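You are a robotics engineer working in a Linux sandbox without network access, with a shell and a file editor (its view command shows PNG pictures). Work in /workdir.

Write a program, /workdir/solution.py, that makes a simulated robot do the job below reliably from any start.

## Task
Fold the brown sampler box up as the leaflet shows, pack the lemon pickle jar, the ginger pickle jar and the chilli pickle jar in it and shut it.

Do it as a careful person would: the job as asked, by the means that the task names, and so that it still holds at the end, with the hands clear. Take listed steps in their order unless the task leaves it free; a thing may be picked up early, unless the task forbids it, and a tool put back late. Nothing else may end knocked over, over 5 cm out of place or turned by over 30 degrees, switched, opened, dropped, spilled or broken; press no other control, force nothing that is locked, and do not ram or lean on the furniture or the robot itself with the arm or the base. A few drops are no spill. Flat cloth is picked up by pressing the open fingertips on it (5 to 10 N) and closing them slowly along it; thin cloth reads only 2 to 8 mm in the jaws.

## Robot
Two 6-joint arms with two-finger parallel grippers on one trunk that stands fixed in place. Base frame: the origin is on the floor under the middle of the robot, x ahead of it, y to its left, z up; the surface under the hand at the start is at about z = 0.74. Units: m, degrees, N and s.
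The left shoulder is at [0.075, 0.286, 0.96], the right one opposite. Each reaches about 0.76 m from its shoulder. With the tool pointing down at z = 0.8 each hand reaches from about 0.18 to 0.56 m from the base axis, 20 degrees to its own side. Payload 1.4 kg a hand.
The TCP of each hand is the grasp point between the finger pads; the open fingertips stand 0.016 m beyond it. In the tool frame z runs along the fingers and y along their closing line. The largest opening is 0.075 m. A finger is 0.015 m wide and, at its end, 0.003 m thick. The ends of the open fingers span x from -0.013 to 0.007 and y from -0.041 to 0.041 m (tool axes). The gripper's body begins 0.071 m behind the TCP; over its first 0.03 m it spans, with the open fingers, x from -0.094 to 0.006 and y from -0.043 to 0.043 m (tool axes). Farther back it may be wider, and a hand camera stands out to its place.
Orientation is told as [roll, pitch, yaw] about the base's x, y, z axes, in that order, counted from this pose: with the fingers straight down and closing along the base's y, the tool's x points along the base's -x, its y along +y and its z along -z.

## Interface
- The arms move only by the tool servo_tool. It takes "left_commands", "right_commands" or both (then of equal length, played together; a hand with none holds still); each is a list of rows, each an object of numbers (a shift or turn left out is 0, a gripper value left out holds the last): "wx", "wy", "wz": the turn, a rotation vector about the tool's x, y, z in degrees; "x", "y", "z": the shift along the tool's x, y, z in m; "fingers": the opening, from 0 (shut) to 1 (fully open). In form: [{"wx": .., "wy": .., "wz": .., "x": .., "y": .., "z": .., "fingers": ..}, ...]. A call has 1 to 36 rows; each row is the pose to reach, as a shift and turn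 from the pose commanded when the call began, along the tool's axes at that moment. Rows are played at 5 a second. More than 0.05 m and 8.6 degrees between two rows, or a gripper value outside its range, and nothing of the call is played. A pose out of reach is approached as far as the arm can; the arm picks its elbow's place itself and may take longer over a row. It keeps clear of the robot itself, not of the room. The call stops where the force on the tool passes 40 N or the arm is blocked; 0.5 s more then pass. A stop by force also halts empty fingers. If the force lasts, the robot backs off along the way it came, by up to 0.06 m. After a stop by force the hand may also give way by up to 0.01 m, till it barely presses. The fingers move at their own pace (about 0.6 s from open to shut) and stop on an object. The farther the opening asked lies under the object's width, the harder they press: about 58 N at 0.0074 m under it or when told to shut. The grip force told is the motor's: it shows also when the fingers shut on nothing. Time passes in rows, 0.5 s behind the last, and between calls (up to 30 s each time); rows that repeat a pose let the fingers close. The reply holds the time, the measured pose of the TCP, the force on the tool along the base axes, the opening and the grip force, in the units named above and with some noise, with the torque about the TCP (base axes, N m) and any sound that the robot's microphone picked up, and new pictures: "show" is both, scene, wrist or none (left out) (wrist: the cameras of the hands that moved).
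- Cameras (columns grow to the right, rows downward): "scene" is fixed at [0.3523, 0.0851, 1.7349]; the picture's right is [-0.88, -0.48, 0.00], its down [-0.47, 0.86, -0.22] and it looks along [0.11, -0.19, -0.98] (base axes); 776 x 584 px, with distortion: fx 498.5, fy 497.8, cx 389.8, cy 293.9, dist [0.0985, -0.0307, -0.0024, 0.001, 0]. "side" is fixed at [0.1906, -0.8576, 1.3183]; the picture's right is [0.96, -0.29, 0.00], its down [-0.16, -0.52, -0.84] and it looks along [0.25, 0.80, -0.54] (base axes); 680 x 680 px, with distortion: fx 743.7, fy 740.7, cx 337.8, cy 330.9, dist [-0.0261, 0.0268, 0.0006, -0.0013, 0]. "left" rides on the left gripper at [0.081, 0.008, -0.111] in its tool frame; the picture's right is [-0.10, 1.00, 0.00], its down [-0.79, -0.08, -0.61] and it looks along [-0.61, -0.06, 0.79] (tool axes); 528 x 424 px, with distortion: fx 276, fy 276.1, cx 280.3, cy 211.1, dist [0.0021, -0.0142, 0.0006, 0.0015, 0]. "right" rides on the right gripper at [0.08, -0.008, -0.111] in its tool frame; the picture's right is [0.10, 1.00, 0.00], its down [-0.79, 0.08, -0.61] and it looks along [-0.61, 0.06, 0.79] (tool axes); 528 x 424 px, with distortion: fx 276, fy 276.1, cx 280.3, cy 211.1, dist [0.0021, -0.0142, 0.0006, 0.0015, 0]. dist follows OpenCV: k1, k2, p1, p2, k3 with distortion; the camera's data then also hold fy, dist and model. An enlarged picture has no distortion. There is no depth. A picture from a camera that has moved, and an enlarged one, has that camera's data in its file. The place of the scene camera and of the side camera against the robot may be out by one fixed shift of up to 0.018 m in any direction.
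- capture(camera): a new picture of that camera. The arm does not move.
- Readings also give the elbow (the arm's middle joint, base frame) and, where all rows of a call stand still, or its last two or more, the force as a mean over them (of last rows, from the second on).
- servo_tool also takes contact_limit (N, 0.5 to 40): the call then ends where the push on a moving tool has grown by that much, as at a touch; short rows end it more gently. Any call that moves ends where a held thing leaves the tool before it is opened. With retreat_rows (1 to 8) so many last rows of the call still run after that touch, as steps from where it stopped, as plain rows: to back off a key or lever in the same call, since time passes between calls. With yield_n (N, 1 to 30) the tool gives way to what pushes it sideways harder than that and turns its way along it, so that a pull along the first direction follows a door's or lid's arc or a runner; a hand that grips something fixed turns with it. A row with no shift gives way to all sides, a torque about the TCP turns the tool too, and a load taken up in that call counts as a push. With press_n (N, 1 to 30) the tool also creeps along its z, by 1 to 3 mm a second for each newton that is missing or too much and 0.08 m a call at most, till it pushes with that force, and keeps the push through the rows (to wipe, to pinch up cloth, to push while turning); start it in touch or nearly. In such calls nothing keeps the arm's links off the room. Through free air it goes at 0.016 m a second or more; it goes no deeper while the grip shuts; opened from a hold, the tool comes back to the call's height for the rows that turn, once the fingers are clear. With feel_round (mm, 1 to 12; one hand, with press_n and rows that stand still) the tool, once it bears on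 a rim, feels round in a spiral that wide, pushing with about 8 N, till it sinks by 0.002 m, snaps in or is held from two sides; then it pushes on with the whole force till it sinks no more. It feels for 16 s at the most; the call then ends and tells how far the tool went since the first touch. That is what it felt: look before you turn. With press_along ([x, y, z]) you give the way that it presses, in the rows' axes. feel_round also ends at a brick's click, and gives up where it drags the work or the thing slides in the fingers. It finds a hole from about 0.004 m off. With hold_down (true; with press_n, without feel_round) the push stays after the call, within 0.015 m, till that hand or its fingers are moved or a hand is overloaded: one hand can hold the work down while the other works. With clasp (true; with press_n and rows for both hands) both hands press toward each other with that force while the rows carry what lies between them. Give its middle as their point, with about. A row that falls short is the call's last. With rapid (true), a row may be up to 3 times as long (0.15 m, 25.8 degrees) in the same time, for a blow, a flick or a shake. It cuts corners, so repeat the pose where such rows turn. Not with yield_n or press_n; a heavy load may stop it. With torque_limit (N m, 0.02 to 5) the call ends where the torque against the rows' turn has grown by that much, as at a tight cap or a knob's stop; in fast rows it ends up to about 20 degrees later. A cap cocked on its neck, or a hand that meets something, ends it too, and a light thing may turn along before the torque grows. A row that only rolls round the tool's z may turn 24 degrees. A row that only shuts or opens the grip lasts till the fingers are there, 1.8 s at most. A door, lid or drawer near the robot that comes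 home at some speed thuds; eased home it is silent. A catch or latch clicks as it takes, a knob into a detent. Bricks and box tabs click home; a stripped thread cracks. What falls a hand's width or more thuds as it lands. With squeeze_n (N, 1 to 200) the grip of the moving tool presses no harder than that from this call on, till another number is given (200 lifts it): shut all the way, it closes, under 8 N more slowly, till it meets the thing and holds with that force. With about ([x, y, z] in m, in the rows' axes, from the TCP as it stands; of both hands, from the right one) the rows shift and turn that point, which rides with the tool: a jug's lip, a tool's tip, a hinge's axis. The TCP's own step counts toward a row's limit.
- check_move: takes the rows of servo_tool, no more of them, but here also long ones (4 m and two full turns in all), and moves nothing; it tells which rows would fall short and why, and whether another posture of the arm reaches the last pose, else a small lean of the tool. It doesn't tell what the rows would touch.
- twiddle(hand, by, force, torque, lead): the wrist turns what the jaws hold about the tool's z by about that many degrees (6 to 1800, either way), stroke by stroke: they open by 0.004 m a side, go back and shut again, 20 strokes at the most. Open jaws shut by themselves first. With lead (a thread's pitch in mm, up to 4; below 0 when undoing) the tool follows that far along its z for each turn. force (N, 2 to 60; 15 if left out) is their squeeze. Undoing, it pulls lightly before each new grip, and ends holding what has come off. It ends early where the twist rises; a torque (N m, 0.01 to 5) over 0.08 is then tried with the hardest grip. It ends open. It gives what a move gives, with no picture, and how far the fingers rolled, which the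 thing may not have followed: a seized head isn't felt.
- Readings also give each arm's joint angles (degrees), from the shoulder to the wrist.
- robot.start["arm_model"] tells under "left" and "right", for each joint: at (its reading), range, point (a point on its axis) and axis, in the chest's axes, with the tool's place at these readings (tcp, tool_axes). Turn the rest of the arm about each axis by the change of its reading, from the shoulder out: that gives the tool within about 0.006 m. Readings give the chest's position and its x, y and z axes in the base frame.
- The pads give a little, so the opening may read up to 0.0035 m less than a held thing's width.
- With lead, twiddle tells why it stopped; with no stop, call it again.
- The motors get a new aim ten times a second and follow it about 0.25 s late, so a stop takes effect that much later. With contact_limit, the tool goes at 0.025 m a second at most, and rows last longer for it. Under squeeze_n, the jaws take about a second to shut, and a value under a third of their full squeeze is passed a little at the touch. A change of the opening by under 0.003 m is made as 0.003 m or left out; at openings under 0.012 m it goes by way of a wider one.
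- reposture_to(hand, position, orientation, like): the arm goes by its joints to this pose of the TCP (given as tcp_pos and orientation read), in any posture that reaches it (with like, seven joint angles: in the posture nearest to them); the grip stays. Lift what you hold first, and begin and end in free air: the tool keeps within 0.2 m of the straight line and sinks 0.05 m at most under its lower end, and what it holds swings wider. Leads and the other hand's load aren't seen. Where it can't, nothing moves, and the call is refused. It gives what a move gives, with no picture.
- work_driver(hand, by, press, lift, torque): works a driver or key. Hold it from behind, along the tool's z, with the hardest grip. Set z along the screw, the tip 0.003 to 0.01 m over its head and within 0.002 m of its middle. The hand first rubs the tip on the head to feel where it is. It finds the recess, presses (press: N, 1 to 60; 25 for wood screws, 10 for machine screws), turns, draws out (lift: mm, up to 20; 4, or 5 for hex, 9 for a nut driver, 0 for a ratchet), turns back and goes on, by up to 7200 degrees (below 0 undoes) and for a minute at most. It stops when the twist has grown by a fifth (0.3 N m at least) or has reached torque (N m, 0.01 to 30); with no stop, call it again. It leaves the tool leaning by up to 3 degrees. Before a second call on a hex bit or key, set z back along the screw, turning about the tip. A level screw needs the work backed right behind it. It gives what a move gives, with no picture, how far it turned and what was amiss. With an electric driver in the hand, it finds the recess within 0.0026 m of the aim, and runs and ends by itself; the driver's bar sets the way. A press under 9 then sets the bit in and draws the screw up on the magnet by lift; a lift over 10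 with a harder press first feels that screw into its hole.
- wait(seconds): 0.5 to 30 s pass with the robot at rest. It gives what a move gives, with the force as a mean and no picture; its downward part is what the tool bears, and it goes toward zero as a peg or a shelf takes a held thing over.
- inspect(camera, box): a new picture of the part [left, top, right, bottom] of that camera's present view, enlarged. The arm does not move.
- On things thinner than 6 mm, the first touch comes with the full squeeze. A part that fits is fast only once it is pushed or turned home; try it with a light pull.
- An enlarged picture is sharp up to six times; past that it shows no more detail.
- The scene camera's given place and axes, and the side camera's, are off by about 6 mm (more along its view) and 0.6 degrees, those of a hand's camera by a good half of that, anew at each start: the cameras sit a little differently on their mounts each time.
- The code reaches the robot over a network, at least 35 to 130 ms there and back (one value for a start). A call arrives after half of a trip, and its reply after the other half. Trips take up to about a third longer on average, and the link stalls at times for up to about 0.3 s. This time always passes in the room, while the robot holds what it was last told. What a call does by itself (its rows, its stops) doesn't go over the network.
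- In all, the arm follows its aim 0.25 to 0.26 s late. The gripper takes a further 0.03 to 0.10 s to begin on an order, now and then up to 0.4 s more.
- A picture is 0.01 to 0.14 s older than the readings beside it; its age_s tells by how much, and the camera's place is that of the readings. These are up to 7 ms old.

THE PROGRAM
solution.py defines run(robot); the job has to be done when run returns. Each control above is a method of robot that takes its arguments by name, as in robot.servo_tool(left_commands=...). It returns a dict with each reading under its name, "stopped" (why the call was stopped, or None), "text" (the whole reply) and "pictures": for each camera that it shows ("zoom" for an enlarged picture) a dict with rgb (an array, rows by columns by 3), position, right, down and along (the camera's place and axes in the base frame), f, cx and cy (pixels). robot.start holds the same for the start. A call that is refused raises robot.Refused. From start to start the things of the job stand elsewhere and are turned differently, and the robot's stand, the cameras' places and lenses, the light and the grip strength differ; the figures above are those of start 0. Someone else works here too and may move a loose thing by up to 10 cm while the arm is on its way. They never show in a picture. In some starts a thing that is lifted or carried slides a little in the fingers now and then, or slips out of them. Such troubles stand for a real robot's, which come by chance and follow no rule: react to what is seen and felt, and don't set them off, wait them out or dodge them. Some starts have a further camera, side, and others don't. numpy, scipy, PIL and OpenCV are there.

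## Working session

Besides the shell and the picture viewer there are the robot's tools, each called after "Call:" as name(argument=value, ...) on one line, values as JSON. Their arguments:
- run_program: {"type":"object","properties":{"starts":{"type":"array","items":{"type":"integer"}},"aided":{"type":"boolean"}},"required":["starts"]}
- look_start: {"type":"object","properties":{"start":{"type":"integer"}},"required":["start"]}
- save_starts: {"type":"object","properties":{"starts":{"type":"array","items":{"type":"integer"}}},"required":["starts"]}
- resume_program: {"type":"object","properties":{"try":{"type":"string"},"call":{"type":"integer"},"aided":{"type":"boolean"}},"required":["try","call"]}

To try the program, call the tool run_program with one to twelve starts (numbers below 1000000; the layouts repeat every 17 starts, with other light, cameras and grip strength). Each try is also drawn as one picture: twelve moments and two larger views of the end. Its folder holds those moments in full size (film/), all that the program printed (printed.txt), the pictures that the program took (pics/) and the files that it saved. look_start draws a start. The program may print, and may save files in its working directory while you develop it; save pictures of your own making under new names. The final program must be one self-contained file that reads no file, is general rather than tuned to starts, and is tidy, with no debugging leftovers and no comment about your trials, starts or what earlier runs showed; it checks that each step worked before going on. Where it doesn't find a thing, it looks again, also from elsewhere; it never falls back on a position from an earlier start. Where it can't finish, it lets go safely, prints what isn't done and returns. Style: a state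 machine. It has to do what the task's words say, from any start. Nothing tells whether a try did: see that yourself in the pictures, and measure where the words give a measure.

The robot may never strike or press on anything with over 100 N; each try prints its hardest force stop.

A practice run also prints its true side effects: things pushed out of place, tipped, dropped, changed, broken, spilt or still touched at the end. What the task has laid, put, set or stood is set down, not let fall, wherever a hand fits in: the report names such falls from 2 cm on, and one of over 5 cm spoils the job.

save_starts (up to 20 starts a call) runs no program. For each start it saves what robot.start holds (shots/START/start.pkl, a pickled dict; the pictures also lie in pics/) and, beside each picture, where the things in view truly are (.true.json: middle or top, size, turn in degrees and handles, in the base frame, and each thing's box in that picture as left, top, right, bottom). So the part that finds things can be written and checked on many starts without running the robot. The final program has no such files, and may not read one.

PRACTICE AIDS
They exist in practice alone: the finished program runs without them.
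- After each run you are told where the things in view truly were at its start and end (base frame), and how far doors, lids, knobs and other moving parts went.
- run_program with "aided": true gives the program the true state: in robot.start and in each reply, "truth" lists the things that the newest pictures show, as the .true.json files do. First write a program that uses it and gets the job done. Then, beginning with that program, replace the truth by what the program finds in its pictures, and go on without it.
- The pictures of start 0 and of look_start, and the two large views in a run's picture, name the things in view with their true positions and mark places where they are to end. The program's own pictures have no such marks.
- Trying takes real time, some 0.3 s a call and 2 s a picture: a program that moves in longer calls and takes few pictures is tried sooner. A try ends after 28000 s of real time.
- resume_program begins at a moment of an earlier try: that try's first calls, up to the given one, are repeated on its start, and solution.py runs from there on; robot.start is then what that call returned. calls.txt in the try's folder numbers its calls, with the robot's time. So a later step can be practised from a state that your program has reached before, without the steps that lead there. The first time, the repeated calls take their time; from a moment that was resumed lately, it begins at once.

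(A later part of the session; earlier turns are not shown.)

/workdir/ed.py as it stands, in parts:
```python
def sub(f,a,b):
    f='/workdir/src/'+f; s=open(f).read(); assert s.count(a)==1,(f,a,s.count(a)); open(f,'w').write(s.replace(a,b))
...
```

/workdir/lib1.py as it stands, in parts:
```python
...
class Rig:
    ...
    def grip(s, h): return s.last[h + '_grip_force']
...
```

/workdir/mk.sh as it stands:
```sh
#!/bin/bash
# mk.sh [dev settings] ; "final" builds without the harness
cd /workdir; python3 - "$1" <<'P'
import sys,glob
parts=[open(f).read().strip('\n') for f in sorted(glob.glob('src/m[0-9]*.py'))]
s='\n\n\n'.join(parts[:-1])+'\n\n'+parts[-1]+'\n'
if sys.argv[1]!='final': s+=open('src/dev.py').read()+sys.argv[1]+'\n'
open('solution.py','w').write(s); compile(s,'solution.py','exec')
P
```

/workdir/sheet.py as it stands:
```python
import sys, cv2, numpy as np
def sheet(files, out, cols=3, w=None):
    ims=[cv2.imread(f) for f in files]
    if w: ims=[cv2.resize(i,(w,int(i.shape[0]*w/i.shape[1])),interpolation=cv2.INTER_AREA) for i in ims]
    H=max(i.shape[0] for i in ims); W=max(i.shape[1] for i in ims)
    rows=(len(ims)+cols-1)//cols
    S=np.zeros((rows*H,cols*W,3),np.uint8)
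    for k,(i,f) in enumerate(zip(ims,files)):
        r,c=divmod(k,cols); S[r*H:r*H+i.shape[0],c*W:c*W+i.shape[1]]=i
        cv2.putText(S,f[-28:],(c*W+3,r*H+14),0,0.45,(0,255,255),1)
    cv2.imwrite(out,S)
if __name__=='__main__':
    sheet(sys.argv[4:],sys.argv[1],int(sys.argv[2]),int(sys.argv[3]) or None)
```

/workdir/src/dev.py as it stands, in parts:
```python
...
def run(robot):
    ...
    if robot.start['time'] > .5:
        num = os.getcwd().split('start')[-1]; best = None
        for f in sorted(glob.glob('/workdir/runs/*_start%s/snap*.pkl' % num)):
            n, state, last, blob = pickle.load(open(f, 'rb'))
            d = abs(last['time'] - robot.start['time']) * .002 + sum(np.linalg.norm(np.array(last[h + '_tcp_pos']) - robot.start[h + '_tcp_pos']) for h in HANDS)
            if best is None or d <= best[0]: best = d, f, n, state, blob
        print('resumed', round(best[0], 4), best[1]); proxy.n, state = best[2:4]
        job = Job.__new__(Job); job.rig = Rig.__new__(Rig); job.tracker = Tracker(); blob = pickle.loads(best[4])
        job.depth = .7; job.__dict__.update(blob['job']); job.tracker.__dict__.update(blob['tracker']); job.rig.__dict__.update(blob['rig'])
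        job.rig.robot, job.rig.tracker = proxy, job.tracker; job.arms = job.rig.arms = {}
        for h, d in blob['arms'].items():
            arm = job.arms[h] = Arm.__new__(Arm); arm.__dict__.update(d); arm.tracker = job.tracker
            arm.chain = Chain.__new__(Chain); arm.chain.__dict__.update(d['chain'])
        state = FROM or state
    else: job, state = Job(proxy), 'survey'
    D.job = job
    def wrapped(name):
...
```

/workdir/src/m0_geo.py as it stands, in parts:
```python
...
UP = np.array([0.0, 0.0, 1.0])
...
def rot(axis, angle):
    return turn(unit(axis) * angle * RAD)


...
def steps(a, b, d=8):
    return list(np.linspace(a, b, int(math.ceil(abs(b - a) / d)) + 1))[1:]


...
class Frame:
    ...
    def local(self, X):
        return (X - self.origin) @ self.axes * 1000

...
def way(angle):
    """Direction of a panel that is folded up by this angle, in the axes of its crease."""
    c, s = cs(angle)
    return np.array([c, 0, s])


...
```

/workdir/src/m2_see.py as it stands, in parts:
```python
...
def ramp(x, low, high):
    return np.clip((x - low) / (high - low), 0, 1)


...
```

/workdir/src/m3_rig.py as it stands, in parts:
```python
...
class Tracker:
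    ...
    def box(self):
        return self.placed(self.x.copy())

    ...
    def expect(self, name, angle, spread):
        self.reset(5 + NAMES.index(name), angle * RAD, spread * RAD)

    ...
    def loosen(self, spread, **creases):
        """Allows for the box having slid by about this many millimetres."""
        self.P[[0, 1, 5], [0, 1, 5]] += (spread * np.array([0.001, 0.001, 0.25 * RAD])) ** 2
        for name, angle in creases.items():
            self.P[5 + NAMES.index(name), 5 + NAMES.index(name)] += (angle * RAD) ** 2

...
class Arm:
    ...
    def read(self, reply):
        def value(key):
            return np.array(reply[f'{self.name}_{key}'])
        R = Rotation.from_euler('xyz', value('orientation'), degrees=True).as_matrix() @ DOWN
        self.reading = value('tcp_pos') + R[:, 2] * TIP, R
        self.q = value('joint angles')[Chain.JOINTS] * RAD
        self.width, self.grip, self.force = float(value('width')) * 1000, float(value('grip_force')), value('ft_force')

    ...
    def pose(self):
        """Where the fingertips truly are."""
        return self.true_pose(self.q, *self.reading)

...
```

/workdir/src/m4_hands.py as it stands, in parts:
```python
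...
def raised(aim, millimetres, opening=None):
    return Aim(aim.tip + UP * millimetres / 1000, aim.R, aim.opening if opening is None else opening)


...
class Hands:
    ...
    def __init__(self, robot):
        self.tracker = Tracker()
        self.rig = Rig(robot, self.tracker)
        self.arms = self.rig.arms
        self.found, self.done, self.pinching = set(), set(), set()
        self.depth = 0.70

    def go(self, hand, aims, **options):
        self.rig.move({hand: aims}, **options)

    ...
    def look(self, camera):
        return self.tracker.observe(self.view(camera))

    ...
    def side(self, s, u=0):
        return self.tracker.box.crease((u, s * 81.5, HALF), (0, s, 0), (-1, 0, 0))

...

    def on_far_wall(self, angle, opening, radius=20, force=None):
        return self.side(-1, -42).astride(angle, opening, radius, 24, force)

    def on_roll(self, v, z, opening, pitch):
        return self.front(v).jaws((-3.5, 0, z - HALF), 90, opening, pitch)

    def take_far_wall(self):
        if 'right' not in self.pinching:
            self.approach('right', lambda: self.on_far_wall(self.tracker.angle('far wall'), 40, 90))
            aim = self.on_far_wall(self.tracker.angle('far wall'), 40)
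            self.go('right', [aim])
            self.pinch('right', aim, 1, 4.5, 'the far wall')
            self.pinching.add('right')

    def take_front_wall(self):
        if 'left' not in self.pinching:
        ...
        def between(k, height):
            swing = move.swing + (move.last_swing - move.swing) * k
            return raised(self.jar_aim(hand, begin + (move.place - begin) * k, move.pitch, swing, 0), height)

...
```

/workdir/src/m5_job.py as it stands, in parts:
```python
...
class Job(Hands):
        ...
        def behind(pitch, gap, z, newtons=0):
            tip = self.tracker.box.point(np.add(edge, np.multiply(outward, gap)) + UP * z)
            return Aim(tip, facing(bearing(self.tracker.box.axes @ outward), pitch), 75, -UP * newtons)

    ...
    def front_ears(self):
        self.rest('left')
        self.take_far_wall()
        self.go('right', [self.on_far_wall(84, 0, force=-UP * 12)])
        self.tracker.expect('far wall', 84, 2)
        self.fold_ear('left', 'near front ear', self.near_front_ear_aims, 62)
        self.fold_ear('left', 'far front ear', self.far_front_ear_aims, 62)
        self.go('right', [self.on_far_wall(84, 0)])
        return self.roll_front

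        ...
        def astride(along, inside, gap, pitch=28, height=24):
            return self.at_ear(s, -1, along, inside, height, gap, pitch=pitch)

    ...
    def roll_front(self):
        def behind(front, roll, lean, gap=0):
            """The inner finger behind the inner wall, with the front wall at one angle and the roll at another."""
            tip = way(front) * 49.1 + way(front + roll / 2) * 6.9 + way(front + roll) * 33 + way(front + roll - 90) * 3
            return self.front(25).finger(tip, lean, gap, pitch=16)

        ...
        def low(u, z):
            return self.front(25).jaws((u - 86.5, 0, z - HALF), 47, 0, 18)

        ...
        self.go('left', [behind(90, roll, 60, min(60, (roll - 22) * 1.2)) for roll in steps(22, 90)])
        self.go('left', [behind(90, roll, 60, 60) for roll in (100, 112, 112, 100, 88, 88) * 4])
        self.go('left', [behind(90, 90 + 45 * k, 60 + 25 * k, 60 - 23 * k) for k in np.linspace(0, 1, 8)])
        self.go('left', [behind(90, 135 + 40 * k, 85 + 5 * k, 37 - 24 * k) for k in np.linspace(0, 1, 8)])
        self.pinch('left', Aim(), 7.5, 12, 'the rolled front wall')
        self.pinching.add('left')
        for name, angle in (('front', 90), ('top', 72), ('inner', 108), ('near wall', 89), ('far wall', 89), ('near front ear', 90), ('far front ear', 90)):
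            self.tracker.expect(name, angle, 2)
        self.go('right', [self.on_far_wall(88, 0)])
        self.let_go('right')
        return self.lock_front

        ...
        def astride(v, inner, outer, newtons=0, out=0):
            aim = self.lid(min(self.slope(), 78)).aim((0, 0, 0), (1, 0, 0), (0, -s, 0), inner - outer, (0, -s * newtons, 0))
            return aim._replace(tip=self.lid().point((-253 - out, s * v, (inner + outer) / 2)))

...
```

```bash
cd /workdir; ./mk.sh "WATCH={'back_ears':'','front_ears':'','roll_front':'hand','lock_front':'hand'};STOP='wings'"; cat ed.py; cat x2.py | head -30; cat off2.py
```

```text
def sub(f,a,b):
    f='/workdir/src/'+f; s=open(f).read(); assert s.count(a)==1,(f,a,s.count(a)); open(f,'w').write(s.replace(a,b))
def between(f,a,b,new):
    f='/workdir/src/'+f; s=open(f).read(); assert s.count(a)==1,(f,a,s.count(a)); i=s.index(a); j=len(s) if b is None else s.index(b,i+1); open(f,'w').write(s[:i]+new+s[j:])
def exp(self):
    D.state='y'
    def behind(front, roll, lean, gap=0):
        tip = way(front) * 49.1 + way(front + roll / 2) * 6.9 + way(front + roll) * 33 + way(front + roll - 90) * 3
        return self.front(25).finger(tip, lean, gap, pitch=16)
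    def beside(angle, up=0):
        return self.side(1, 45).jaws(way(angle) * 38 + way(angle - 90) * 5 + UP * up, min(angle, 86) / 2 + 40, 0)
    def low(u, z):
        return self.front(25).jaws((u - 86.5, 0, z - HALF), 47, 0, 18)
    self.take_far_wall()
    self.approach('left', lambda: beside(40, 45))
    self.go('left', [beside(40)] + [beside(angle) for angle in steps(40, 96) + [96] * 3 + steps(96, 55, 3)] + [beside(40), beside(40, 45)])
    self.tracker.expect('near wall', 70, 4)
    self.approach('left', lambda: low(205, 70))
    grip = self.arms['right'].pose
    self.go('right', [raised(grip, 28)], pace=0.25)
    self.go('left', [low(212, 40), low(210, 10), low(175, 8)])
    self.go('right', [raised(grip, 14), grip, self.on_far_wall(88, 0), self.on_far_wall(88, 0, force=-UP * 15)], pace=0.3)
    self.go('left', [behind(a, a / 4, 47 + a * 0.13) for a in steps(5, 90, 7)])
    D.state='x'
    self.go('left', [behind(90, roll, 60, min(60, (roll - 22) * 1.2)) for roll in steps(22, 90)])
    for k in range(6):
        self.go('left', [behind(90, roll, 60, 60) for roll in (100,110,110)])
        self.go('left', [behind(90, roll, 60, 60) for roll in (100,90,82,82)])
    self.go('left', [behind(90, 90 + 45 * k, 60 + 25 * k, 60 - 23 * k) for k in np.linspace(0, 1, 8)])
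    self.go('left', [behind(90, 135 + 40 * k, 85 + 5 * k, 37 - 24 * k) for k in np.linspace(0, 1, 8)])
    self.pinch('left', Aim(), 7.5, 12, 'the rolled front wall')
    self.pinching.add('left')
    for name, angle in (('front', 90), ('top', 72), ('inner', 108), ('near wall', 89), ('far wall', 89), ('near front ear', 90), ('far front ear', 90)):
        self.tracker.expect(name, angle, 2)
import pickle,sys,glob,json
exec(''.join(open('/workdir/src/'+f).read()+'\n\n' for f in ('m0_geo.py','m1_box.py','m2_see.py','m3_rig.py','m4_hands.py','m5_job.py')))
np.set_printoptions(precision=0,suppress=True,linewidth=200)
class Fake:
    def __init__(s,i): s.start=pickle.load(open(f'/workdir/shots/{i}/start.pkl','rb'))
job=Job(Fake(0)); tr=job.tracker
def park(h,aim=None):
    a=job.arms[h]; aim=aim or REST[h]; a.q=a.solve(aim)[0]; a.reading=a.command=(aim.tip,aim.R)
    if aim.opening is not None: a.width=aim.opening
def mk(place,**ang):
    tr.put(*place,1)
    for k,v in ang.items(): tr.expect(k.replace('_',' '),v,1)
def chk(h,aims,show=False):
    a=job.arms[h]; q=None; Q=[]; M=[]; W=[]; w=0
    for aim in aims:
        if aim.tip is None: continue
        q,m,(t,R)=a.solve(aim,q); w=w if aim.opening is None else aim.opening
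        q,m=a.chain.inverse(t,R,q); Q.append(q); M.append(min(m,q[2]/RAD-8)); W.append(w)
    P=job.planner(h,max(W)); G={k:round(g.min()*1000) for k,g in P.gaps(np.array(Q)).items()}
    if show:
        for q,m,w in zip(Q,M,W): print('  ',np.degrees(q),round(m),{k:round(g[0]*1000) for k,g in job.planner(h,w).gaps(q[None]).items() if g[0]<.025})
    k=int(np.argmin(M))
    return round(M[k]),G,np.degrees(Q[k])
def brief(r): return 'm%d '%r[0]+(str(r[2]) if r[0]<6 else '')+' '.join('%s%d'%(k[:2],v) for k,v in r[1].items() if v<15 and k not in('card','table'))
for h in HANDS: park(h)
def load(f):
    n,state,last,blob=pickle.load(open(f,'rb')); blob=pickle.loads(blob)
    job.__dict__.update(blob['job']); tr.__dict__.update(blob['tracker'])
    for h,d in blob['arms'].items():
        a=job.arms[h]; c=a.chain; a.__dict__.update(d); a.chain=c; c.__dict__.update(d['chain'])
_B=np.array([[2,19,-114,11],[-75,16,-88,45],[22,18,-158,22],[92,0,-137,23],[-2,26,-75,32.]]); _B=np.vstack([_B,_B*[1,-1,1,1]])/1000
def body(aim):
    C=aim.tip+_B[:,:3]@aim.R.T; d=np.maximum([-.1,-.43,.807]-C,C-[.15,.43,.852]); return round((np.linalg.norm(np.maximum(d,0),axis=1)+np.minimum(d.max(1),0)-_B[:,3]).min()*1000)
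```

Call:
resume_program(try="081_start13", call=104, aided=true)

```text
start 13: the program ran to its end; ended at 321 s after 72 calls; force stops 0; side effects: sampler right front ear is still touched; sampler left side is still touched; picture: runs/085_start13/film.png
truly, at the start (base frame, m): brown sampler box middle [0.503, -0.16, 0.741], turned 155.0 degrees; lemon pickle jar middle [0.582, 0.055, 0.76], turned 112.0 degrees; brown sampler box inside top [0.503, -0.162, 0.743], turned 155.0 degrees; ginger pickle jar middle [0.44, 0.176, 0.76], turned 132.0 degrees; chilli pickle jar middle [0.687, -0.004, 0.76], turned 164.0 degrees; brown sampler box right side middle [0.407, -0.116, 0.741], turned to 0.0 degrees (shut 90.0, open 0.0); brown sampler box right back ear middle [0.361, -0.217, 0.741], turned to 0.0 degrees (shut 90.0, open 0.0); brown sampler box right front ear middle [0.454, -0.014, 0.741], turned to -0.0 degrees (shut 90.0, open 0.0); brown sampler box right lid wing middle [0.324, -0.32, 0.741], turned to 0.0 degrees (shut 90.0, open 0.0); brown sampler box back wall middle [0.457, -0.261, 0.741], turned to -0.0 degrees (shut 90.0, open 0.0); brown sampler box inner wall middle [0.573, -0.009, 0.741], turned to 0.0 degrees (shut 90.0, open 0.0); brown sampler box wall top middle [0.561, -0.034, 0.741], turned to -0.0 degrees (shut 90.0, open 0.0); brown sampler box lid middle [0.413, -0.358, 0.741], turned to 0.0 degrees (shut 90.0, open 0.0); brown sampler box front wall middle [0.55, -0.059, 0.741], turned to -0.0 degrees (shut 90.0, open 0.0); brown sampler box left side middle [0.6, -0.205, 0.741], turned to 0.0 degrees (shut 90.0, open 0.0); brown sampler box left back ear middle [0.553, -0.305, 0.741], turned to 0.0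 degrees (shut 90.0, open 0.0)
truly, at the end (base frame, m): brown sampler box middle [0.33, -0.134, 0.741], turned 143.0 degrees; lemon pickle jar middle [0.592, 0.102, 0.76], turned 116.0 degrees; brown sampler box inside top [0.329, -0.136, 0.743], turned 143.0 degrees; ginger pickle jar middle [0.501, 0.171, 0.76], turned 134.0 degrees; chilli pickle jar middle [0.687, -0.004, 0.76], turned 164.0 degrees; brown sampler box right front ear middle [0.335, -0.033, 0.771], turned to 88.0 degrees (shut 90.0, open 0.0); brown sampler box left back ear middle [0.324, -0.234, 0.767], turned to 89.8 degrees (shut 90.0, open 0.0); brown sampler box front wall middle [0.397, -0.045, 0.742], turned to -0.0 degrees (shut 90.0, open 0.0); brown sampler box left side middle [0.396, -0.184, 0.766], turned to 87.7 degrees (shut 90.0, open 0.0); brown sampler box wall top middle [0.413, -0.023, 0.743], turned to 18.0 degrees (shut 90.0, open 0.0); brown sampler box left front ear middle [0.433, -0.091, 0.767], turned to 62.4 degrees (shut 90.0, open 0.0); brown sampler box inner wall middle [0.429, -0.002, 0.751], turned to -1.1 degrees (shut 90.0, open 0.0); brown sampler box right side middle [0.261, -0.083, 0.766], turned to 79.9 degrees (shut 90.0, open 0.0); brown sampler box back wall middle [0.263, -0.223, 0.742], turned to 0.3 degrees (shut 90.0, open 0.0); brown sampler box right back ear middle [0.233, -0.166, 0.77], turned to 89.5 degrees (shut 90.0, open 0.0); brown sampler box left lid wing middle [0.274, -0.368, 0.742], turned to 1.0 degrees (shut 90.0, open 0.0)
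truly, parts that move: brown sampler box right side turns from 90 (shut) to 0 (open) degrees: 0 at the start, 0 to 79.9 on the way, 79.9 at the end; brown sampler box right back ear turns from 90 (shut) to 0 (open) degrees: 0 at the start, -1.3 to 145.6 on the way, 89.5 at the end; brown sampler box right front ear turns from 90 (shut) to 0 (open) degrees: -0 at the start, -0.8 to 88 on the way, 88 at the end; brown sampler box right lid wing turns from 90 (shut) to 0 (open) degrees: 0 at the start, 0 to 1.3 on the way, 1.3 at the end; brown sampler box back wall turns from 90 (shut) to 0 (open) degrees: -0 at the start, -0.8 to 0.8 on the way, 0.3 at the end; brown sampler box inner wall turns from 90 (shut) to 0 (open) degrees: 0 at the start, -1.1 to 1.6 on the way, -1.1 at the end; brown sampler box wall top turns from 90 (shut) to 0 (open) degrees: -0 at the start, -0.5 to 18 on the way, 18 at the end; brown sampler box lid turns from 90 (shut) to 0 (open) degrees: 0 at the start, -0.1 to 0.1 on the way, -0.1 at the end
```

```bash
cd /workdir; d=$(ls -d runs/* | tail -1); echo $d; cat $d/log.txt
```

```text
runs/085_start13
resumed 0.0 /workdir/runs/083_start13/snap104.pkl
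== back_ears call 104 t195 cpu1
  a0 R approach<take_far_wall:1098 s0.80 z12 Fwa=81-6 Nwa=79-3 box(383 -50 55 t0) err(1 7 -0.4)
    take_far_wall<place_tray:1404 r tip[-43. -87.  22.] F[ 0. -0.  2.] w40.1 g0 
    pinch<take_far_wall:1101 r tip[-44. -86.  22.] F[0. 0. 1.] w2.1 g54 
    carry<place_tray:1405 r tip[ -39. -105.   21.] F[-3.  4.  2.] w2.1 g55 
  a1 S carry<place_tray:1405 s0.84 z11 Fwa=74-2 box(402 -57 55 t0)
  a2 R carry<place_tray:1405 s0.74 z7
    let_go<place_tray:1406 r tip[-56. -92.  92.] F[-0.  0. -2.] w28.1 g0 
  a3 L approach<hold_down:1078 s0.68 z8
    hold_down<back_ears:1395 l tip[163.  26.   3.] F[ 0. -1. 23.] w0.0 g43 
  a4 R approach<fold_ear:1420 s0.70 z4
    fold_ear:1421 r tip[-50.  99.  81.] F[-2. -1. -2.] w25.8 g0 
  a5 measure near back ear 92 Nwa=70-3 NBea=90+2
  a7 R approach<fold_ear:1420 s0.69 z6
    fold_ear:1421 r tip[ -49. -107.   80.] F[-5.  4.  1.] w26.4 g0 
  a8 measure far back ear 92 Fwa=70-3 FBea=90+2
    lift_off<back_ears:1398 l tip[162.  26.  70.] F[-0. -0. -3.] w0.0 g42 
== front_ears call 128 t244 cpu9
  a10 R approach<take_far_wall:1098 s0.74 z4
    take_far_wall<front_ears:1410 r tip[-42. -89.  22.] F[-3.  4.  3.] w40.5 g0 
    pinch<take_far_wall:1101 r tip[-43. -89.  22.] F[-0. -0.  2.] w2.1 g56 
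    front_ears:1411 r tip[-45. -84.  22.] F[ 3. -2. 11.] w2.1 g55 
  a11 L approach<fold_ear:1420 s0.82 z4 Fwa=84+1 Nwa=70-1
    fold_ear:1421 l tip[ 56. 102.  79.] F[-1. -5. -1.] w43.3 g0 
  a12 measure near front ear 83 Fwa=84-3 Nwa=69-3 NFea=79+5
  a14 L approach<fold_ear:1420 s0.87 z8
    fold_ear:1421 l tip[ 72. -40.  83.] F[ 1.  1. -2.] w0.0 g42 
  a15 measure far front ear 63 FFea=62+0 FBea=90-3
    front_ears:1415 r tip[-43. -83.  23.] F[ 2. -3.  5.] w2.1 g55 
== roll_front call 145 t275 cpu13
    carry<roll_front:1484 r tip[-144.  -69.   24.] F[ 2. -3.  7.] w2.1 g55 a17 box(335 -129 53 t1) err(68 77 1.1)
  a18 S carry<roll_front:1484 s0.82 z2 err(1 6 0.1)
  a19 R carry<roll_front:1484 s0.71 z12 FBea=90-6
  a20 L approach<roll_front:1485 s0.81 z3 Nwa=69-0
    roll_front:1486 l tip[ 46. 114.  65.] F[ 1.  0. -3.] w0.0 g43 a21 Nwa=80-11
  a22 L approach<roll_front:1488 s0.68 z6 Fwa=84+0 Nwa=80-5
    roll_front:1490 r tip[-50. -81.  50.] F[ 2. -3. -3.] w2.1 g55 a23 Fwa=76+8 box(332 -130 53 t8) err(4 7 0.1)
    roll_front:1491 l tip[179.  27.   4.] F[ 5. -4.  2.] w0.0 g43 a24 box(329 -135 53 t8) err(7 12 0.1)
    roll_front:1492 r tip[-57. -79.  21.] F[-6. -1. 27.] w2.1 g55 a25 fro=3-3 Fwa=88-4 box(329 -135 53 t0)
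    roll_front:1493 l tip[76. 27. 87.] F[-0.  4. -0.] w0.0 g42 a26 fro=-0-0 top=18-18
    roll_front:1494 l tip[75. 25. 43.] F[0. 0. 2.] w59.7 g0 a27
    roll_front:1495 l tip[74. 26. 43.] F[-1. -2. -2.] w59.7 g0 a28
    roll_front:1496 l tip[73. 26. 30.] F[0. 2. 1.] w36.7 g0 a29
    roll_front:1497 l tip[80. 24. 18.] F[1. 3. 1.] w12.7 g0 a30
    pinch<roll_front:1498 l tip[77. 23. 18.] F[-3. -2.  0.] w2.1 g55 a31 NFea=88-5
TROUBLE the rolled front wall is not in the jaws [('roll_front', 1498), ('pinch', 1061)]
  a32 
  a33 
  a34 
END call 176 t321 cpu17
```

```bash
cd /workdir; d=runs/085_start13; python3 sheet.py v/a.png 3 528 $d/a022.png $d/a024.png $d/a025.png $d/a026.png $d/a027.png $d/a032.png; grep -n "roll_front" -A14 runs/080_start13/log.txt | head -60
```

```text
(no output)
```

View /workdir/v/a.png

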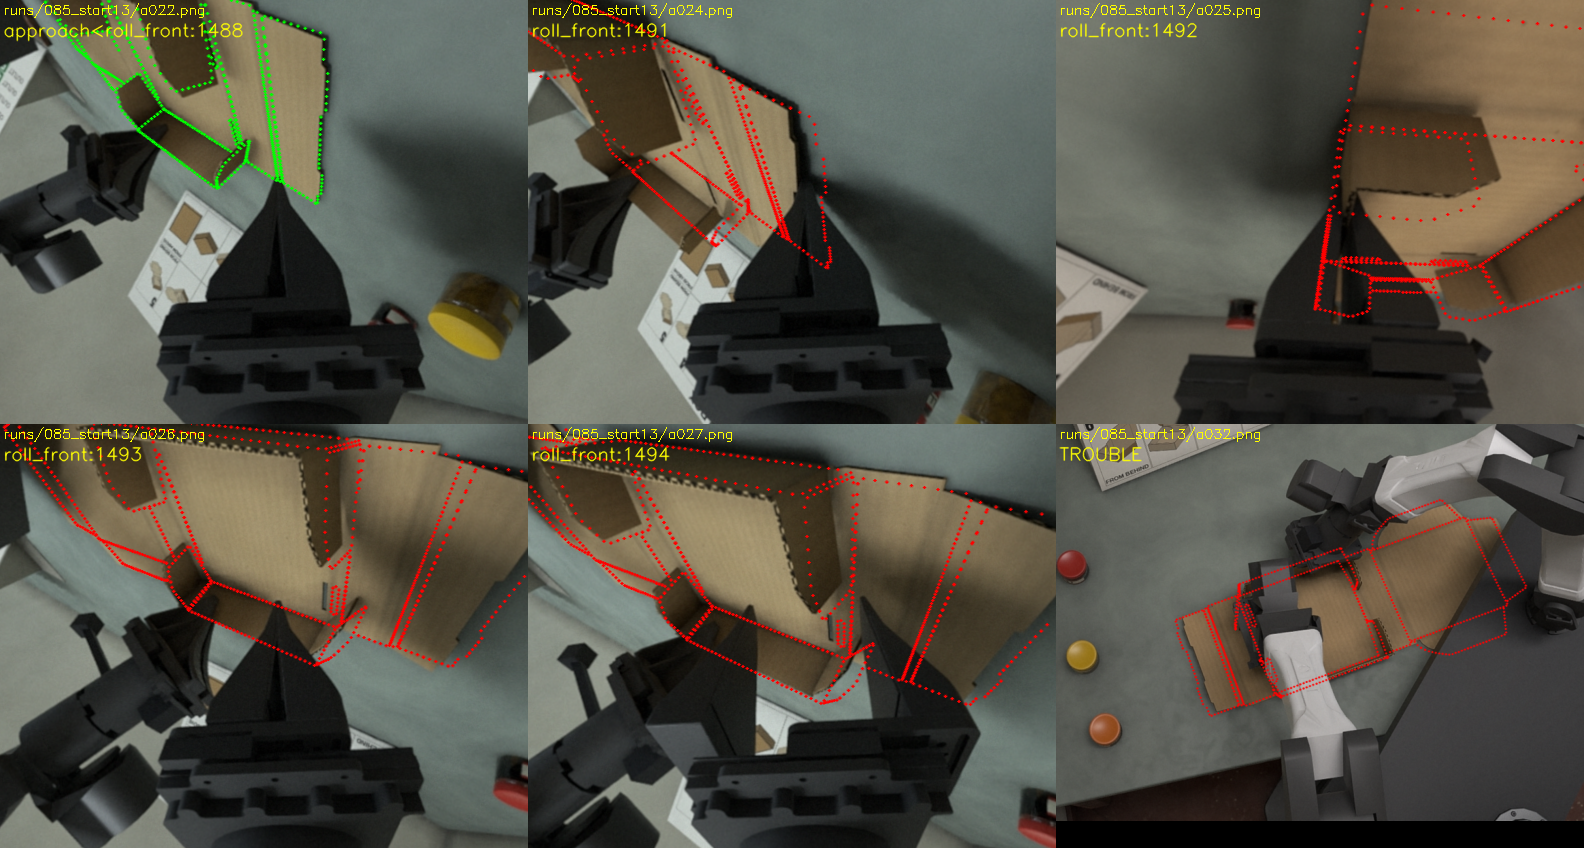

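```bash
cd /workdir; cat > e.py <<'E'
exec(open('/workdir/ed.py').read())
sub('m4_hands.py','''    def on_far_wall(self, angle, opening, radius=20, force=None):
        return self.side(-1, -42).astride(angle, opening, radius, 24, force)
''','''    def on_far_wall(self, angle, opening, radius=20, force=None):
        return self.side(-1, -42).astride(angle, opening, radius, 24, force)

    def press_far_wall(self, angle, newtons):
        """Keeps the pinched far wall at an angle and the tray pressed on the table."""
        self.go('right', [self.on_far_wall(angle, 0, self.pinch_radius, -UP * n) for n in (0, newtons)], pace=0.3)
        self.tracker.expect('far wall', angle, 2)
''')
sub('m4_hands.py','''            self.pinching.add('right')
''','''            self.pinching.add('right')
            self.pinch_radius = np.linalg.norm(self.side(-1).local(self.arms['right'].pose.tip)[::2])
''')
sub('m5_job.py','''        self.go('right', [self.on_far_wall(84, 0, force=-UP * 12)])
        self.tracker.expect('far wall', 84, 2)
''','''        self.press_far_wall(84, 12)
''')
sub('m5_job.py','''        self.go('right', [self.on_far_wall(84, 0)])
''','''        self.press_far_wall(84, 0)
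''')
sub('m5_job.py','''        def behind(front, roll, lean, gap=0):''','''        def behind(front, roll, lean, gap=0, radius=33):''')
sub('m5_job.py','''way(front + roll) * 33 + way(front + roll - 90) * 3''','''way(front + roll) * radius + way(front + roll - 90) * 3''')
between('m5_job.py','''        self.go('right', [raised(grip, 28)], pace=0.25)''','''        self.go('left', [behind(90, roll, 60, min(60''','''        self.go('right', [raised(grip, 26)._replace(R=rot(self.tracker.box.axes[:, 1], -6) @ grip.R)], pace=0.25)
        self.go('left', [low(212, 40), low(210, 11), low(168, 9)])
        self.go('right', [raised(grip, 12)], pace=0.3)
        self.press_far_wall(88, 15)
        self.tracker.loosen(4, front=6, top=12)
        self.look('left')
        self.go('left', [behind(a, 10 + a * 0.13, 47 + a * 0.13, 0, 23 + 10 * ramp(a, 55, 90)) for a in steps(5, 90, 7)])
''')
sub('m5_job.py','''        self.go('right', [self.on_far_wall(88, 0)])
''','''        self.press_far_wall(88, 0)
''')
sub('m4_hands.py',"        self.depth = 0.70\n","        self.depth, self.pinch_radius = 0.70, 20\n")
E
python3 e.py; sed -i "s/job.depth = .7;/job.depth = .7; job.pinch_radius = 21;/" src/dev.py; ./mk.sh "WATCH={'roll_front':'hand','lock_front':'hand','back_wall':'scene'};STOP='pack'"
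```

```text
(no output)
```

Call:
resume_program(try="085_start13", call=145, aided=true)

```text
start 13: the program ran to its end; ended at 322 s after 34 calls; force stops 0; side effects: sampler right front ear is still touched; sampler left side is still touched; picture: runs/086_start13/film.png
truly, at the start (base frame, m): brown sampler box middle [0.503, -0.16, 0.741], turned 155.0 degrees; lemon pickle jar middle [0.582, 0.055, 0.76], turned 112.0 degrees; brown sampler box inside top [0.503, -0.162, 0.743], turned 155.0 degrees; ginger pickle jar middle [0.44, 0.176, 0.76], turned 132.0 degrees; chilli pickle jar middle [0.687, -0.004, 0.76], turned 164.0 degrees; brown sampler box right side middle [0.407, -0.116, 0.741], turned to 0.0 degrees (shut 90.0, open 0.0); brown sampler box right back ear middle [0.361, -0.217, 0.741], turned to 0.0 degrees (shut 90.0, open 0.0); brown sampler box right front ear middle [0.454, -0.014, 0.741], turned to -0.0 degrees (shut 90.0, open 0.0); brown sampler box right lid wing middle [0.324, -0.32, 0.741], turned to 0.0 degrees (shut 90.0, open 0.0); brown sampler box back wall middle [0.457, -0.261, 0.741], turned to -0.0 degrees (shut 90.0, open 0.0); brown sampler box inner wall middle [0.573, -0.009, 0.741], turned to 0.0 degrees (shut 90.0, open 0.0); brown sampler box wall top middle [0.561, -0.034, 0.741], turned to -0.0 degrees (shut 90.0, open 0.0); brown sampler box lid middle [0.413, -0.358, 0.741], turned to 0.0 degrees (shut 90.0, open 0.0); brown sampler box front wall middle [0.55, -0.059, 0.741], turned to -0.0 degrees (shut 90.0, open 0.0); brown sampler box left side middle [0.6, -0.205, 0.741], turned to 0.0 degrees (shut 90.0, open 0.0); brown sampler box left back ear middle [0.553, -0.305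, 0.741], turned to 0.0 degrees (shut 90.0, open 0.0)
truly, at the end (base frame, m): brown sampler box middle [0.336, -0.127, 0.741], turned 143.0 degrees; lemon pickle jar middle [0.592, 0.102, 0.76], turned 116.0 degrees; brown sampler box inside top [0.335, -0.128, 0.743], turned 143.0 degrees; ginger pickle jar middle [0.501, 0.171, 0.76], turned 134.0 degrees; chilli pickle jar middle [0.687, -0.004, 0.76], turned 164.0 degrees; brown sampler box right front ear middle [0.335, -0.024, 0.775], turned to 91.8 degrees (shut 90.0, open 0.0); brown sampler box left back ear middle [0.33, -0.227, 0.767], turned to 89.8 degrees (shut 90.0, open 0.0); brown sampler box front wall middle [0.402, -0.038, 0.742], turned to -0.0 degrees (shut 90.0, open 0.0); brown sampler box left side middle [0.402, -0.176, 0.766], turned to 87.2 degrees (shut 90.0, open 0.0); brown sampler box wall top middle [0.418, -0.016, 0.744], turned to 38.5 degrees (shut 90.0, open 0.0); brown sampler box inner wall middle [0.431, 0.001, 0.761], turned to -0.5 degrees (shut 90.0, open 0.0); brown sampler box left front ear middle [0.439, -0.083, 0.767], turned to 62.4 degrees (shut 90.0, open 0.0); brown sampler box right side middle [0.263, -0.073, 0.765], turned to 69.9 degrees (shut 90.0, open 0.0); brown sampler box back wall middle [0.269, -0.216, 0.742], turned to 0.3 degrees (shut 90.0, open 0.0); brown sampler box right back ear middle [0.234, -0.156, 0.774], turned to 89.5 degrees (shut 90.0, open 0.0); brown sampler box left lid wing middle [0.281, -0.361, 0.742], turned to 1.0 degrees (shut 90.0, open 0.0)
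truly, parts that move: brown sampler box right side turns from 90 (shut) to 0 (open) degrees: 0 at the start, 0 to 92.1 on the way, 69.9 at the end; brown sampler box right back ear turns from 90 (shut) to 0 (open) degrees: 0 at the start, -1.3 to 145.6 on the way, 89.5 at the end; brown sampler box right front ear turns from 90 (shut) to 0 (open) degrees: -0 at the start, -0.8 to 92 on the way, 91.8 at the end; brown sampler box right lid wing turns from 90 (shut) to 0 (open) degrees: 0 at the start, 0 to 1.3 on the way, 1.3 at the end; brown sampler box back wall turns from 90 (shut) to 0 (open) degrees: -0 at the start, -1.5 to 1.9 on the way, 0.3 at the end; brown sampler box inner wall turns from 90 (shut) to 0 (open) degrees: 0 at the start, -0.5 to 8.1 on the way, -0.5 at the end; brown sampler box wall top turns from 90 (shut) to 0 (open) degrees: -0 at the start, -0.5 to 38.6 on the way, 38.5 at the end; brown sampler box lid turns from 90 (shut) to 0 (open) degrees: 0 at the start, -0.1 to 0.1 on the way, -0.1 at the end
```

```bash
cd /workdir; d=$(ls -d runs/* | tail -1); echo $d; cat $d/log.txt
```

```text
runs/086_start13
resumed 0.0002 /workdir/runs/085_start13/snap145.pkl
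== roll_front call 145 t275 cpu0
    carry<roll_front:1489 r tip[-143.  -70.   24.] F[ 2. -3.  7.] w2.1 g54 a0 Fwa=84-2 FFea=62+1 FBea=90-3 Nwa=69-3 NFea=78+5 NBea=90+1 box(336 -129 53 t1) err(67 77 1.1)
  a1 S carry<roll_front:1489 s0.81 z2 err(1 6 0.0)
  a2 R carry<roll_front:1489 s0.71 z13 FBea=90-6
  a3 L approach<roll_front:1490 s0.86 z4 Nwa=69-1
    roll_front:1491 l tip[ 46. 115.  65.] F[ 1. -2. -3.] w0.0 g42 a4 Nwa=80-11
  a5 L approach<roll_front:1493 s0.75 z11 Fwa=84+1 Nwa=80-3
    roll_front:1495 r tip[-50. -82.  48.] F[ 1. -2. -4.] w2.1 g55 a6 Fwa=80+4 box(335 -128 52 t7)
    roll_front:1496 l tip[172.  26.   5.] F[ 3. -3. -1.] w0.0 g42 a7 box(333 -131 53 t6) err(4 8 -0.0)
    roll_front:1497 r tip[-48. -83.  35.] F[-3.  1. -0.] w2.1 g54 a8 fro=7-7 top=4-4 inn=3-3 Fwa=86-2 box(335 -131 54 t2) err(2 8 -1.0)
    press_far_wall<roll_front:1498 r tip[-48. -80.  22.] F[-1. -2. 22.] w2.1 g55 a9 fro=11-11 top=9-9 inn=8-8 box(336 -127 53 t0) err(1 4 -0.0)
  a10 L roll_front:1500 s0.79 z10 fro=11-6 top=9+12 Fwa=87+1 Nwa=80-0 NBea=90-2 err(-2 2 0.4)
    roll_front:1501 l tip[75. 26. 87.] F[ 1. -2. -2.] w0.0 g42 a11 fro=-0+5 top=39-17 inn=-0+0
    roll_front:1502 l tip[74. 19. 52.] F[ 4.  1. 15.] w59.5 g0 a12 Nwa=92-13 NFea=76+7
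    roll_front:1503 l tip[76. 27. 41.] F[-1. -0. -1.] w59.7 g0 a13 Nwa=70+9
    roll_front:1504 l tip[73. 25. 31.] F[3. 4. 1.] w36.9 g0 a14 NFea=84-2
    roll_front:1505 l tip[81. 24. 18.] F[0. 2. 1.] w12.9 g0 a15 NFea=89-6
    pinch<roll_front:1506 l tip[82. 24. 18.] F[ 1. -3.  2.] w1.9 g55 a16 NFea=92-9
TROUBLE the rolled front wall is not in the jaws [('roll_front', 1506), ('pinch', 1061)]
  a17 
  a18 
  a19 
END call 179 t322 cpu5
```

```bash
cd /workdir; ls runs | tail -12; grep -h "FFea\|NFea\|fro=" runs/079*/log.txt runs/080*/log.txt runs/078*/log.txt | cut -c1-190 | head -40; d=runs/086_start13; python3 sheet.py v/a.png 3 528 $d/a007.png $d/a010.png $d/a011.png
```

```text
076_start5
076_start9
077_start9
078_start13
079_start13
080_start13
081_start13
082_start13
083_start13
084_start13
085_start13
086_start13
  a0 R approach<take_far_wall:1077 s0.76 z6 Fwa=56-3 FFea=83+4 FBea=90-4 Nwa=56-2 NFea=86-2 NBea=90-4 box(331 -129 52 t0) err(2 6 0.1)
  a3 L approach<roll_front:1444 s0.82 z7 FFea=83+1
    roll_front:1451 r tip[-39. -83.  21.] F[-1. -2. 16.] w2.1 g55 a8 fro=5-5 top=2-2 Fwa=88-36 box(329 -135 53 t0)
    roll_front:1452 l tip[79. 24. 86.] F[ 2. -3. -0.] w0.0 g40 a9 fro=87-87 top=6-7 inn=5-5 FFea=89-4 NFea=88-4
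    roll_front:1453 l tip[71. 24. 49.] F[1. 0. 6.] w63.8 g1 a10 fro=91-91 top=60-60 inn=13-13 FFea=94-9 Nwa=74-5 NFea=118-33
    roll_front:1454 l tip[60. 25. 46.] F[ 3.  5. 27.] w37.6 g4 a11 top=82-82 FFea=99-14 Nwa=92-23 NFea=135-50
  a0 R approach<take_far_wall:1077 s0.75 z6 Fwa=56-3 FFea=83+4 FBea=90-4 Nwa=56-2 NFea=86-2 NBea=90-3 box(331 -129 52 t0) err(2 6 0.1)
  a1 L approach<exp:1839 s0.83 z6 Fwa=52-0 FFea=83+1
    exp:1849 l tip[70. 23. 49.] F[2. 2. 6.] w59.9 g1 a3 fro=91-91 top=61-61 inn=13-13 Fwa=88-36 FFea=93-8 Nwa=75-6 NFea=119-34 box(330 -135 53 t0) err(3 12 -0.9)
    exp:1851 l tip[67. 24. 41.] F[ 3.  2. 10.] w60.0 g1 a4 top=72-72 FFea=104-19 Nwa=82-14 NFea=128-44
    exp:1852 l tip[72. 23. 51.] F[0. 1. 1.] w59.9 g1 a5 top=66-66 inn=8-8 FFea=90-4 Nwa=76-8 NFea=117-32
    exp:1851 l tip[68. 23. 40.] F[ 2. -2.  9.] w60.0 g1 a6 top=75-75 inn=11-11 Nwa=84-15 NFea=127-42
    exp:1852 l tip[72. 23. 51.] F[-0. -1.  1.] w59.9 g1 a7 fro=88-89 top=69-69 inn=8-8 Nwa=77-9 NFea=115-31
    exp:1851 l tip[68. 24. 41.] F[2. 4. 8.] w60.0 g2 a8 fro=91-91 top=75-75 inn=10-11 Nwa=84-16 NFea=124-40
    exp:1852 l tip[72. 23. 50.] F[0. 1. 2.] w59.9 g1 a9 fro=88-88 top=70-70 inn=8-8 Nwa=78-10 NFea=114-30
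    exp:1851 l tip[68. 24. 39.] F[ 3. -1.  8.] w60.0 g2 a10 fro=91-91 top=78-78 inn=11-11 Nwa=86-17 NFea=124-39
    exp:1852 l tip[72. 23. 50.] F[-0.  1. -0.] w59.9 g0 a11 fro=88-88 top=71-71 inn=7-7 Nwa=79-11 NFea=112-28
    exp:1851 l tip[68. 23. 40.] F[-0.  1.  8.] w60.0 g2 a12 fro=91-91 top=77-77 inn=10-10 Nwa=86-17 NFea=121-37
    exp:1852 l tip[72. 23. 49.] F[0. 1. 1.] w59.9 g0 a13 fro=88-88 top=72-72 inn=7-7 Nwa=80-12 NFea=112-28
    exp:1851 l tip[68. 24. 38.] F[1. 2. 7.] w60.0 g1 a14 fro=91-91 top=80-80 inn=11-11 Nwa=88-19 NFea=120-35
    exp:1852 l tip[71. 23. 49.] F[ 1. -1.  1.] w59.9 g1 a15 fro=88-89 top=72-72 inn=7-7 Nwa=81-13 NFea=111-26
    exp:1853 l tip[61. 24. 45.] F[ 3.  2. 26.] w38.0 g6 a16 fro=90-91 top=84-84 inn=13-13 Nwa=92-23 NFea=118-33
    exp:1854 l tip[72. 28. 35.] F[-0.  5. 34.] w17.5 g33 a17 top=9-9 inn=126-126 FFea=93-8 NFea=97-13
    pinch<exp:1855 l tip[77. 25. 33.] F[ 1.  4. 30.] w8.2 g49 a18 top=54-54 inn=123-123 FFea=90-5 NFea=90-6
    exp:1859 r tip[-37. -84.  22.] F[-3.  3.  3.] w2.1 g55 a19 fro=91-1 top=56+16 inn=122-14 Fwa=89+0 FFea=90+0 Nwa=92-3 NFea=90+0
  a21 L lock_front:1469 s0.71 z7 top=58+14 NFea=90-3 err(1 10 -0.4)
  a25 R approach<lock_front:1473 s0.86 z30 fro=90+2 FFea=90-3 err(7 1 0.1)
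    fold_ear:1396 l tip[ 58. 121.  76.] F[-0. -1. -2.] w42.4 g0 a42 NFea=87-87
  a43 L fold_ear:1399 s0.78 z2 NFea=86+3
    fold_ear:1396 r tip[  54. -127.   78.] F[ 5. -4. -0.] w42.4 g0 a53 FFea=84-84
  a54 R fold_ear:1399 s0.66 z10 FFea=84+3 NFea=86-1
  a59  fro=91-91 top=83-83 inn=7-7 Fwa=89-35 FFea=112-24 Nwa=89-35 NFea=162-78 box(330 -135 53 t0) err(3 12 -0.9)
```

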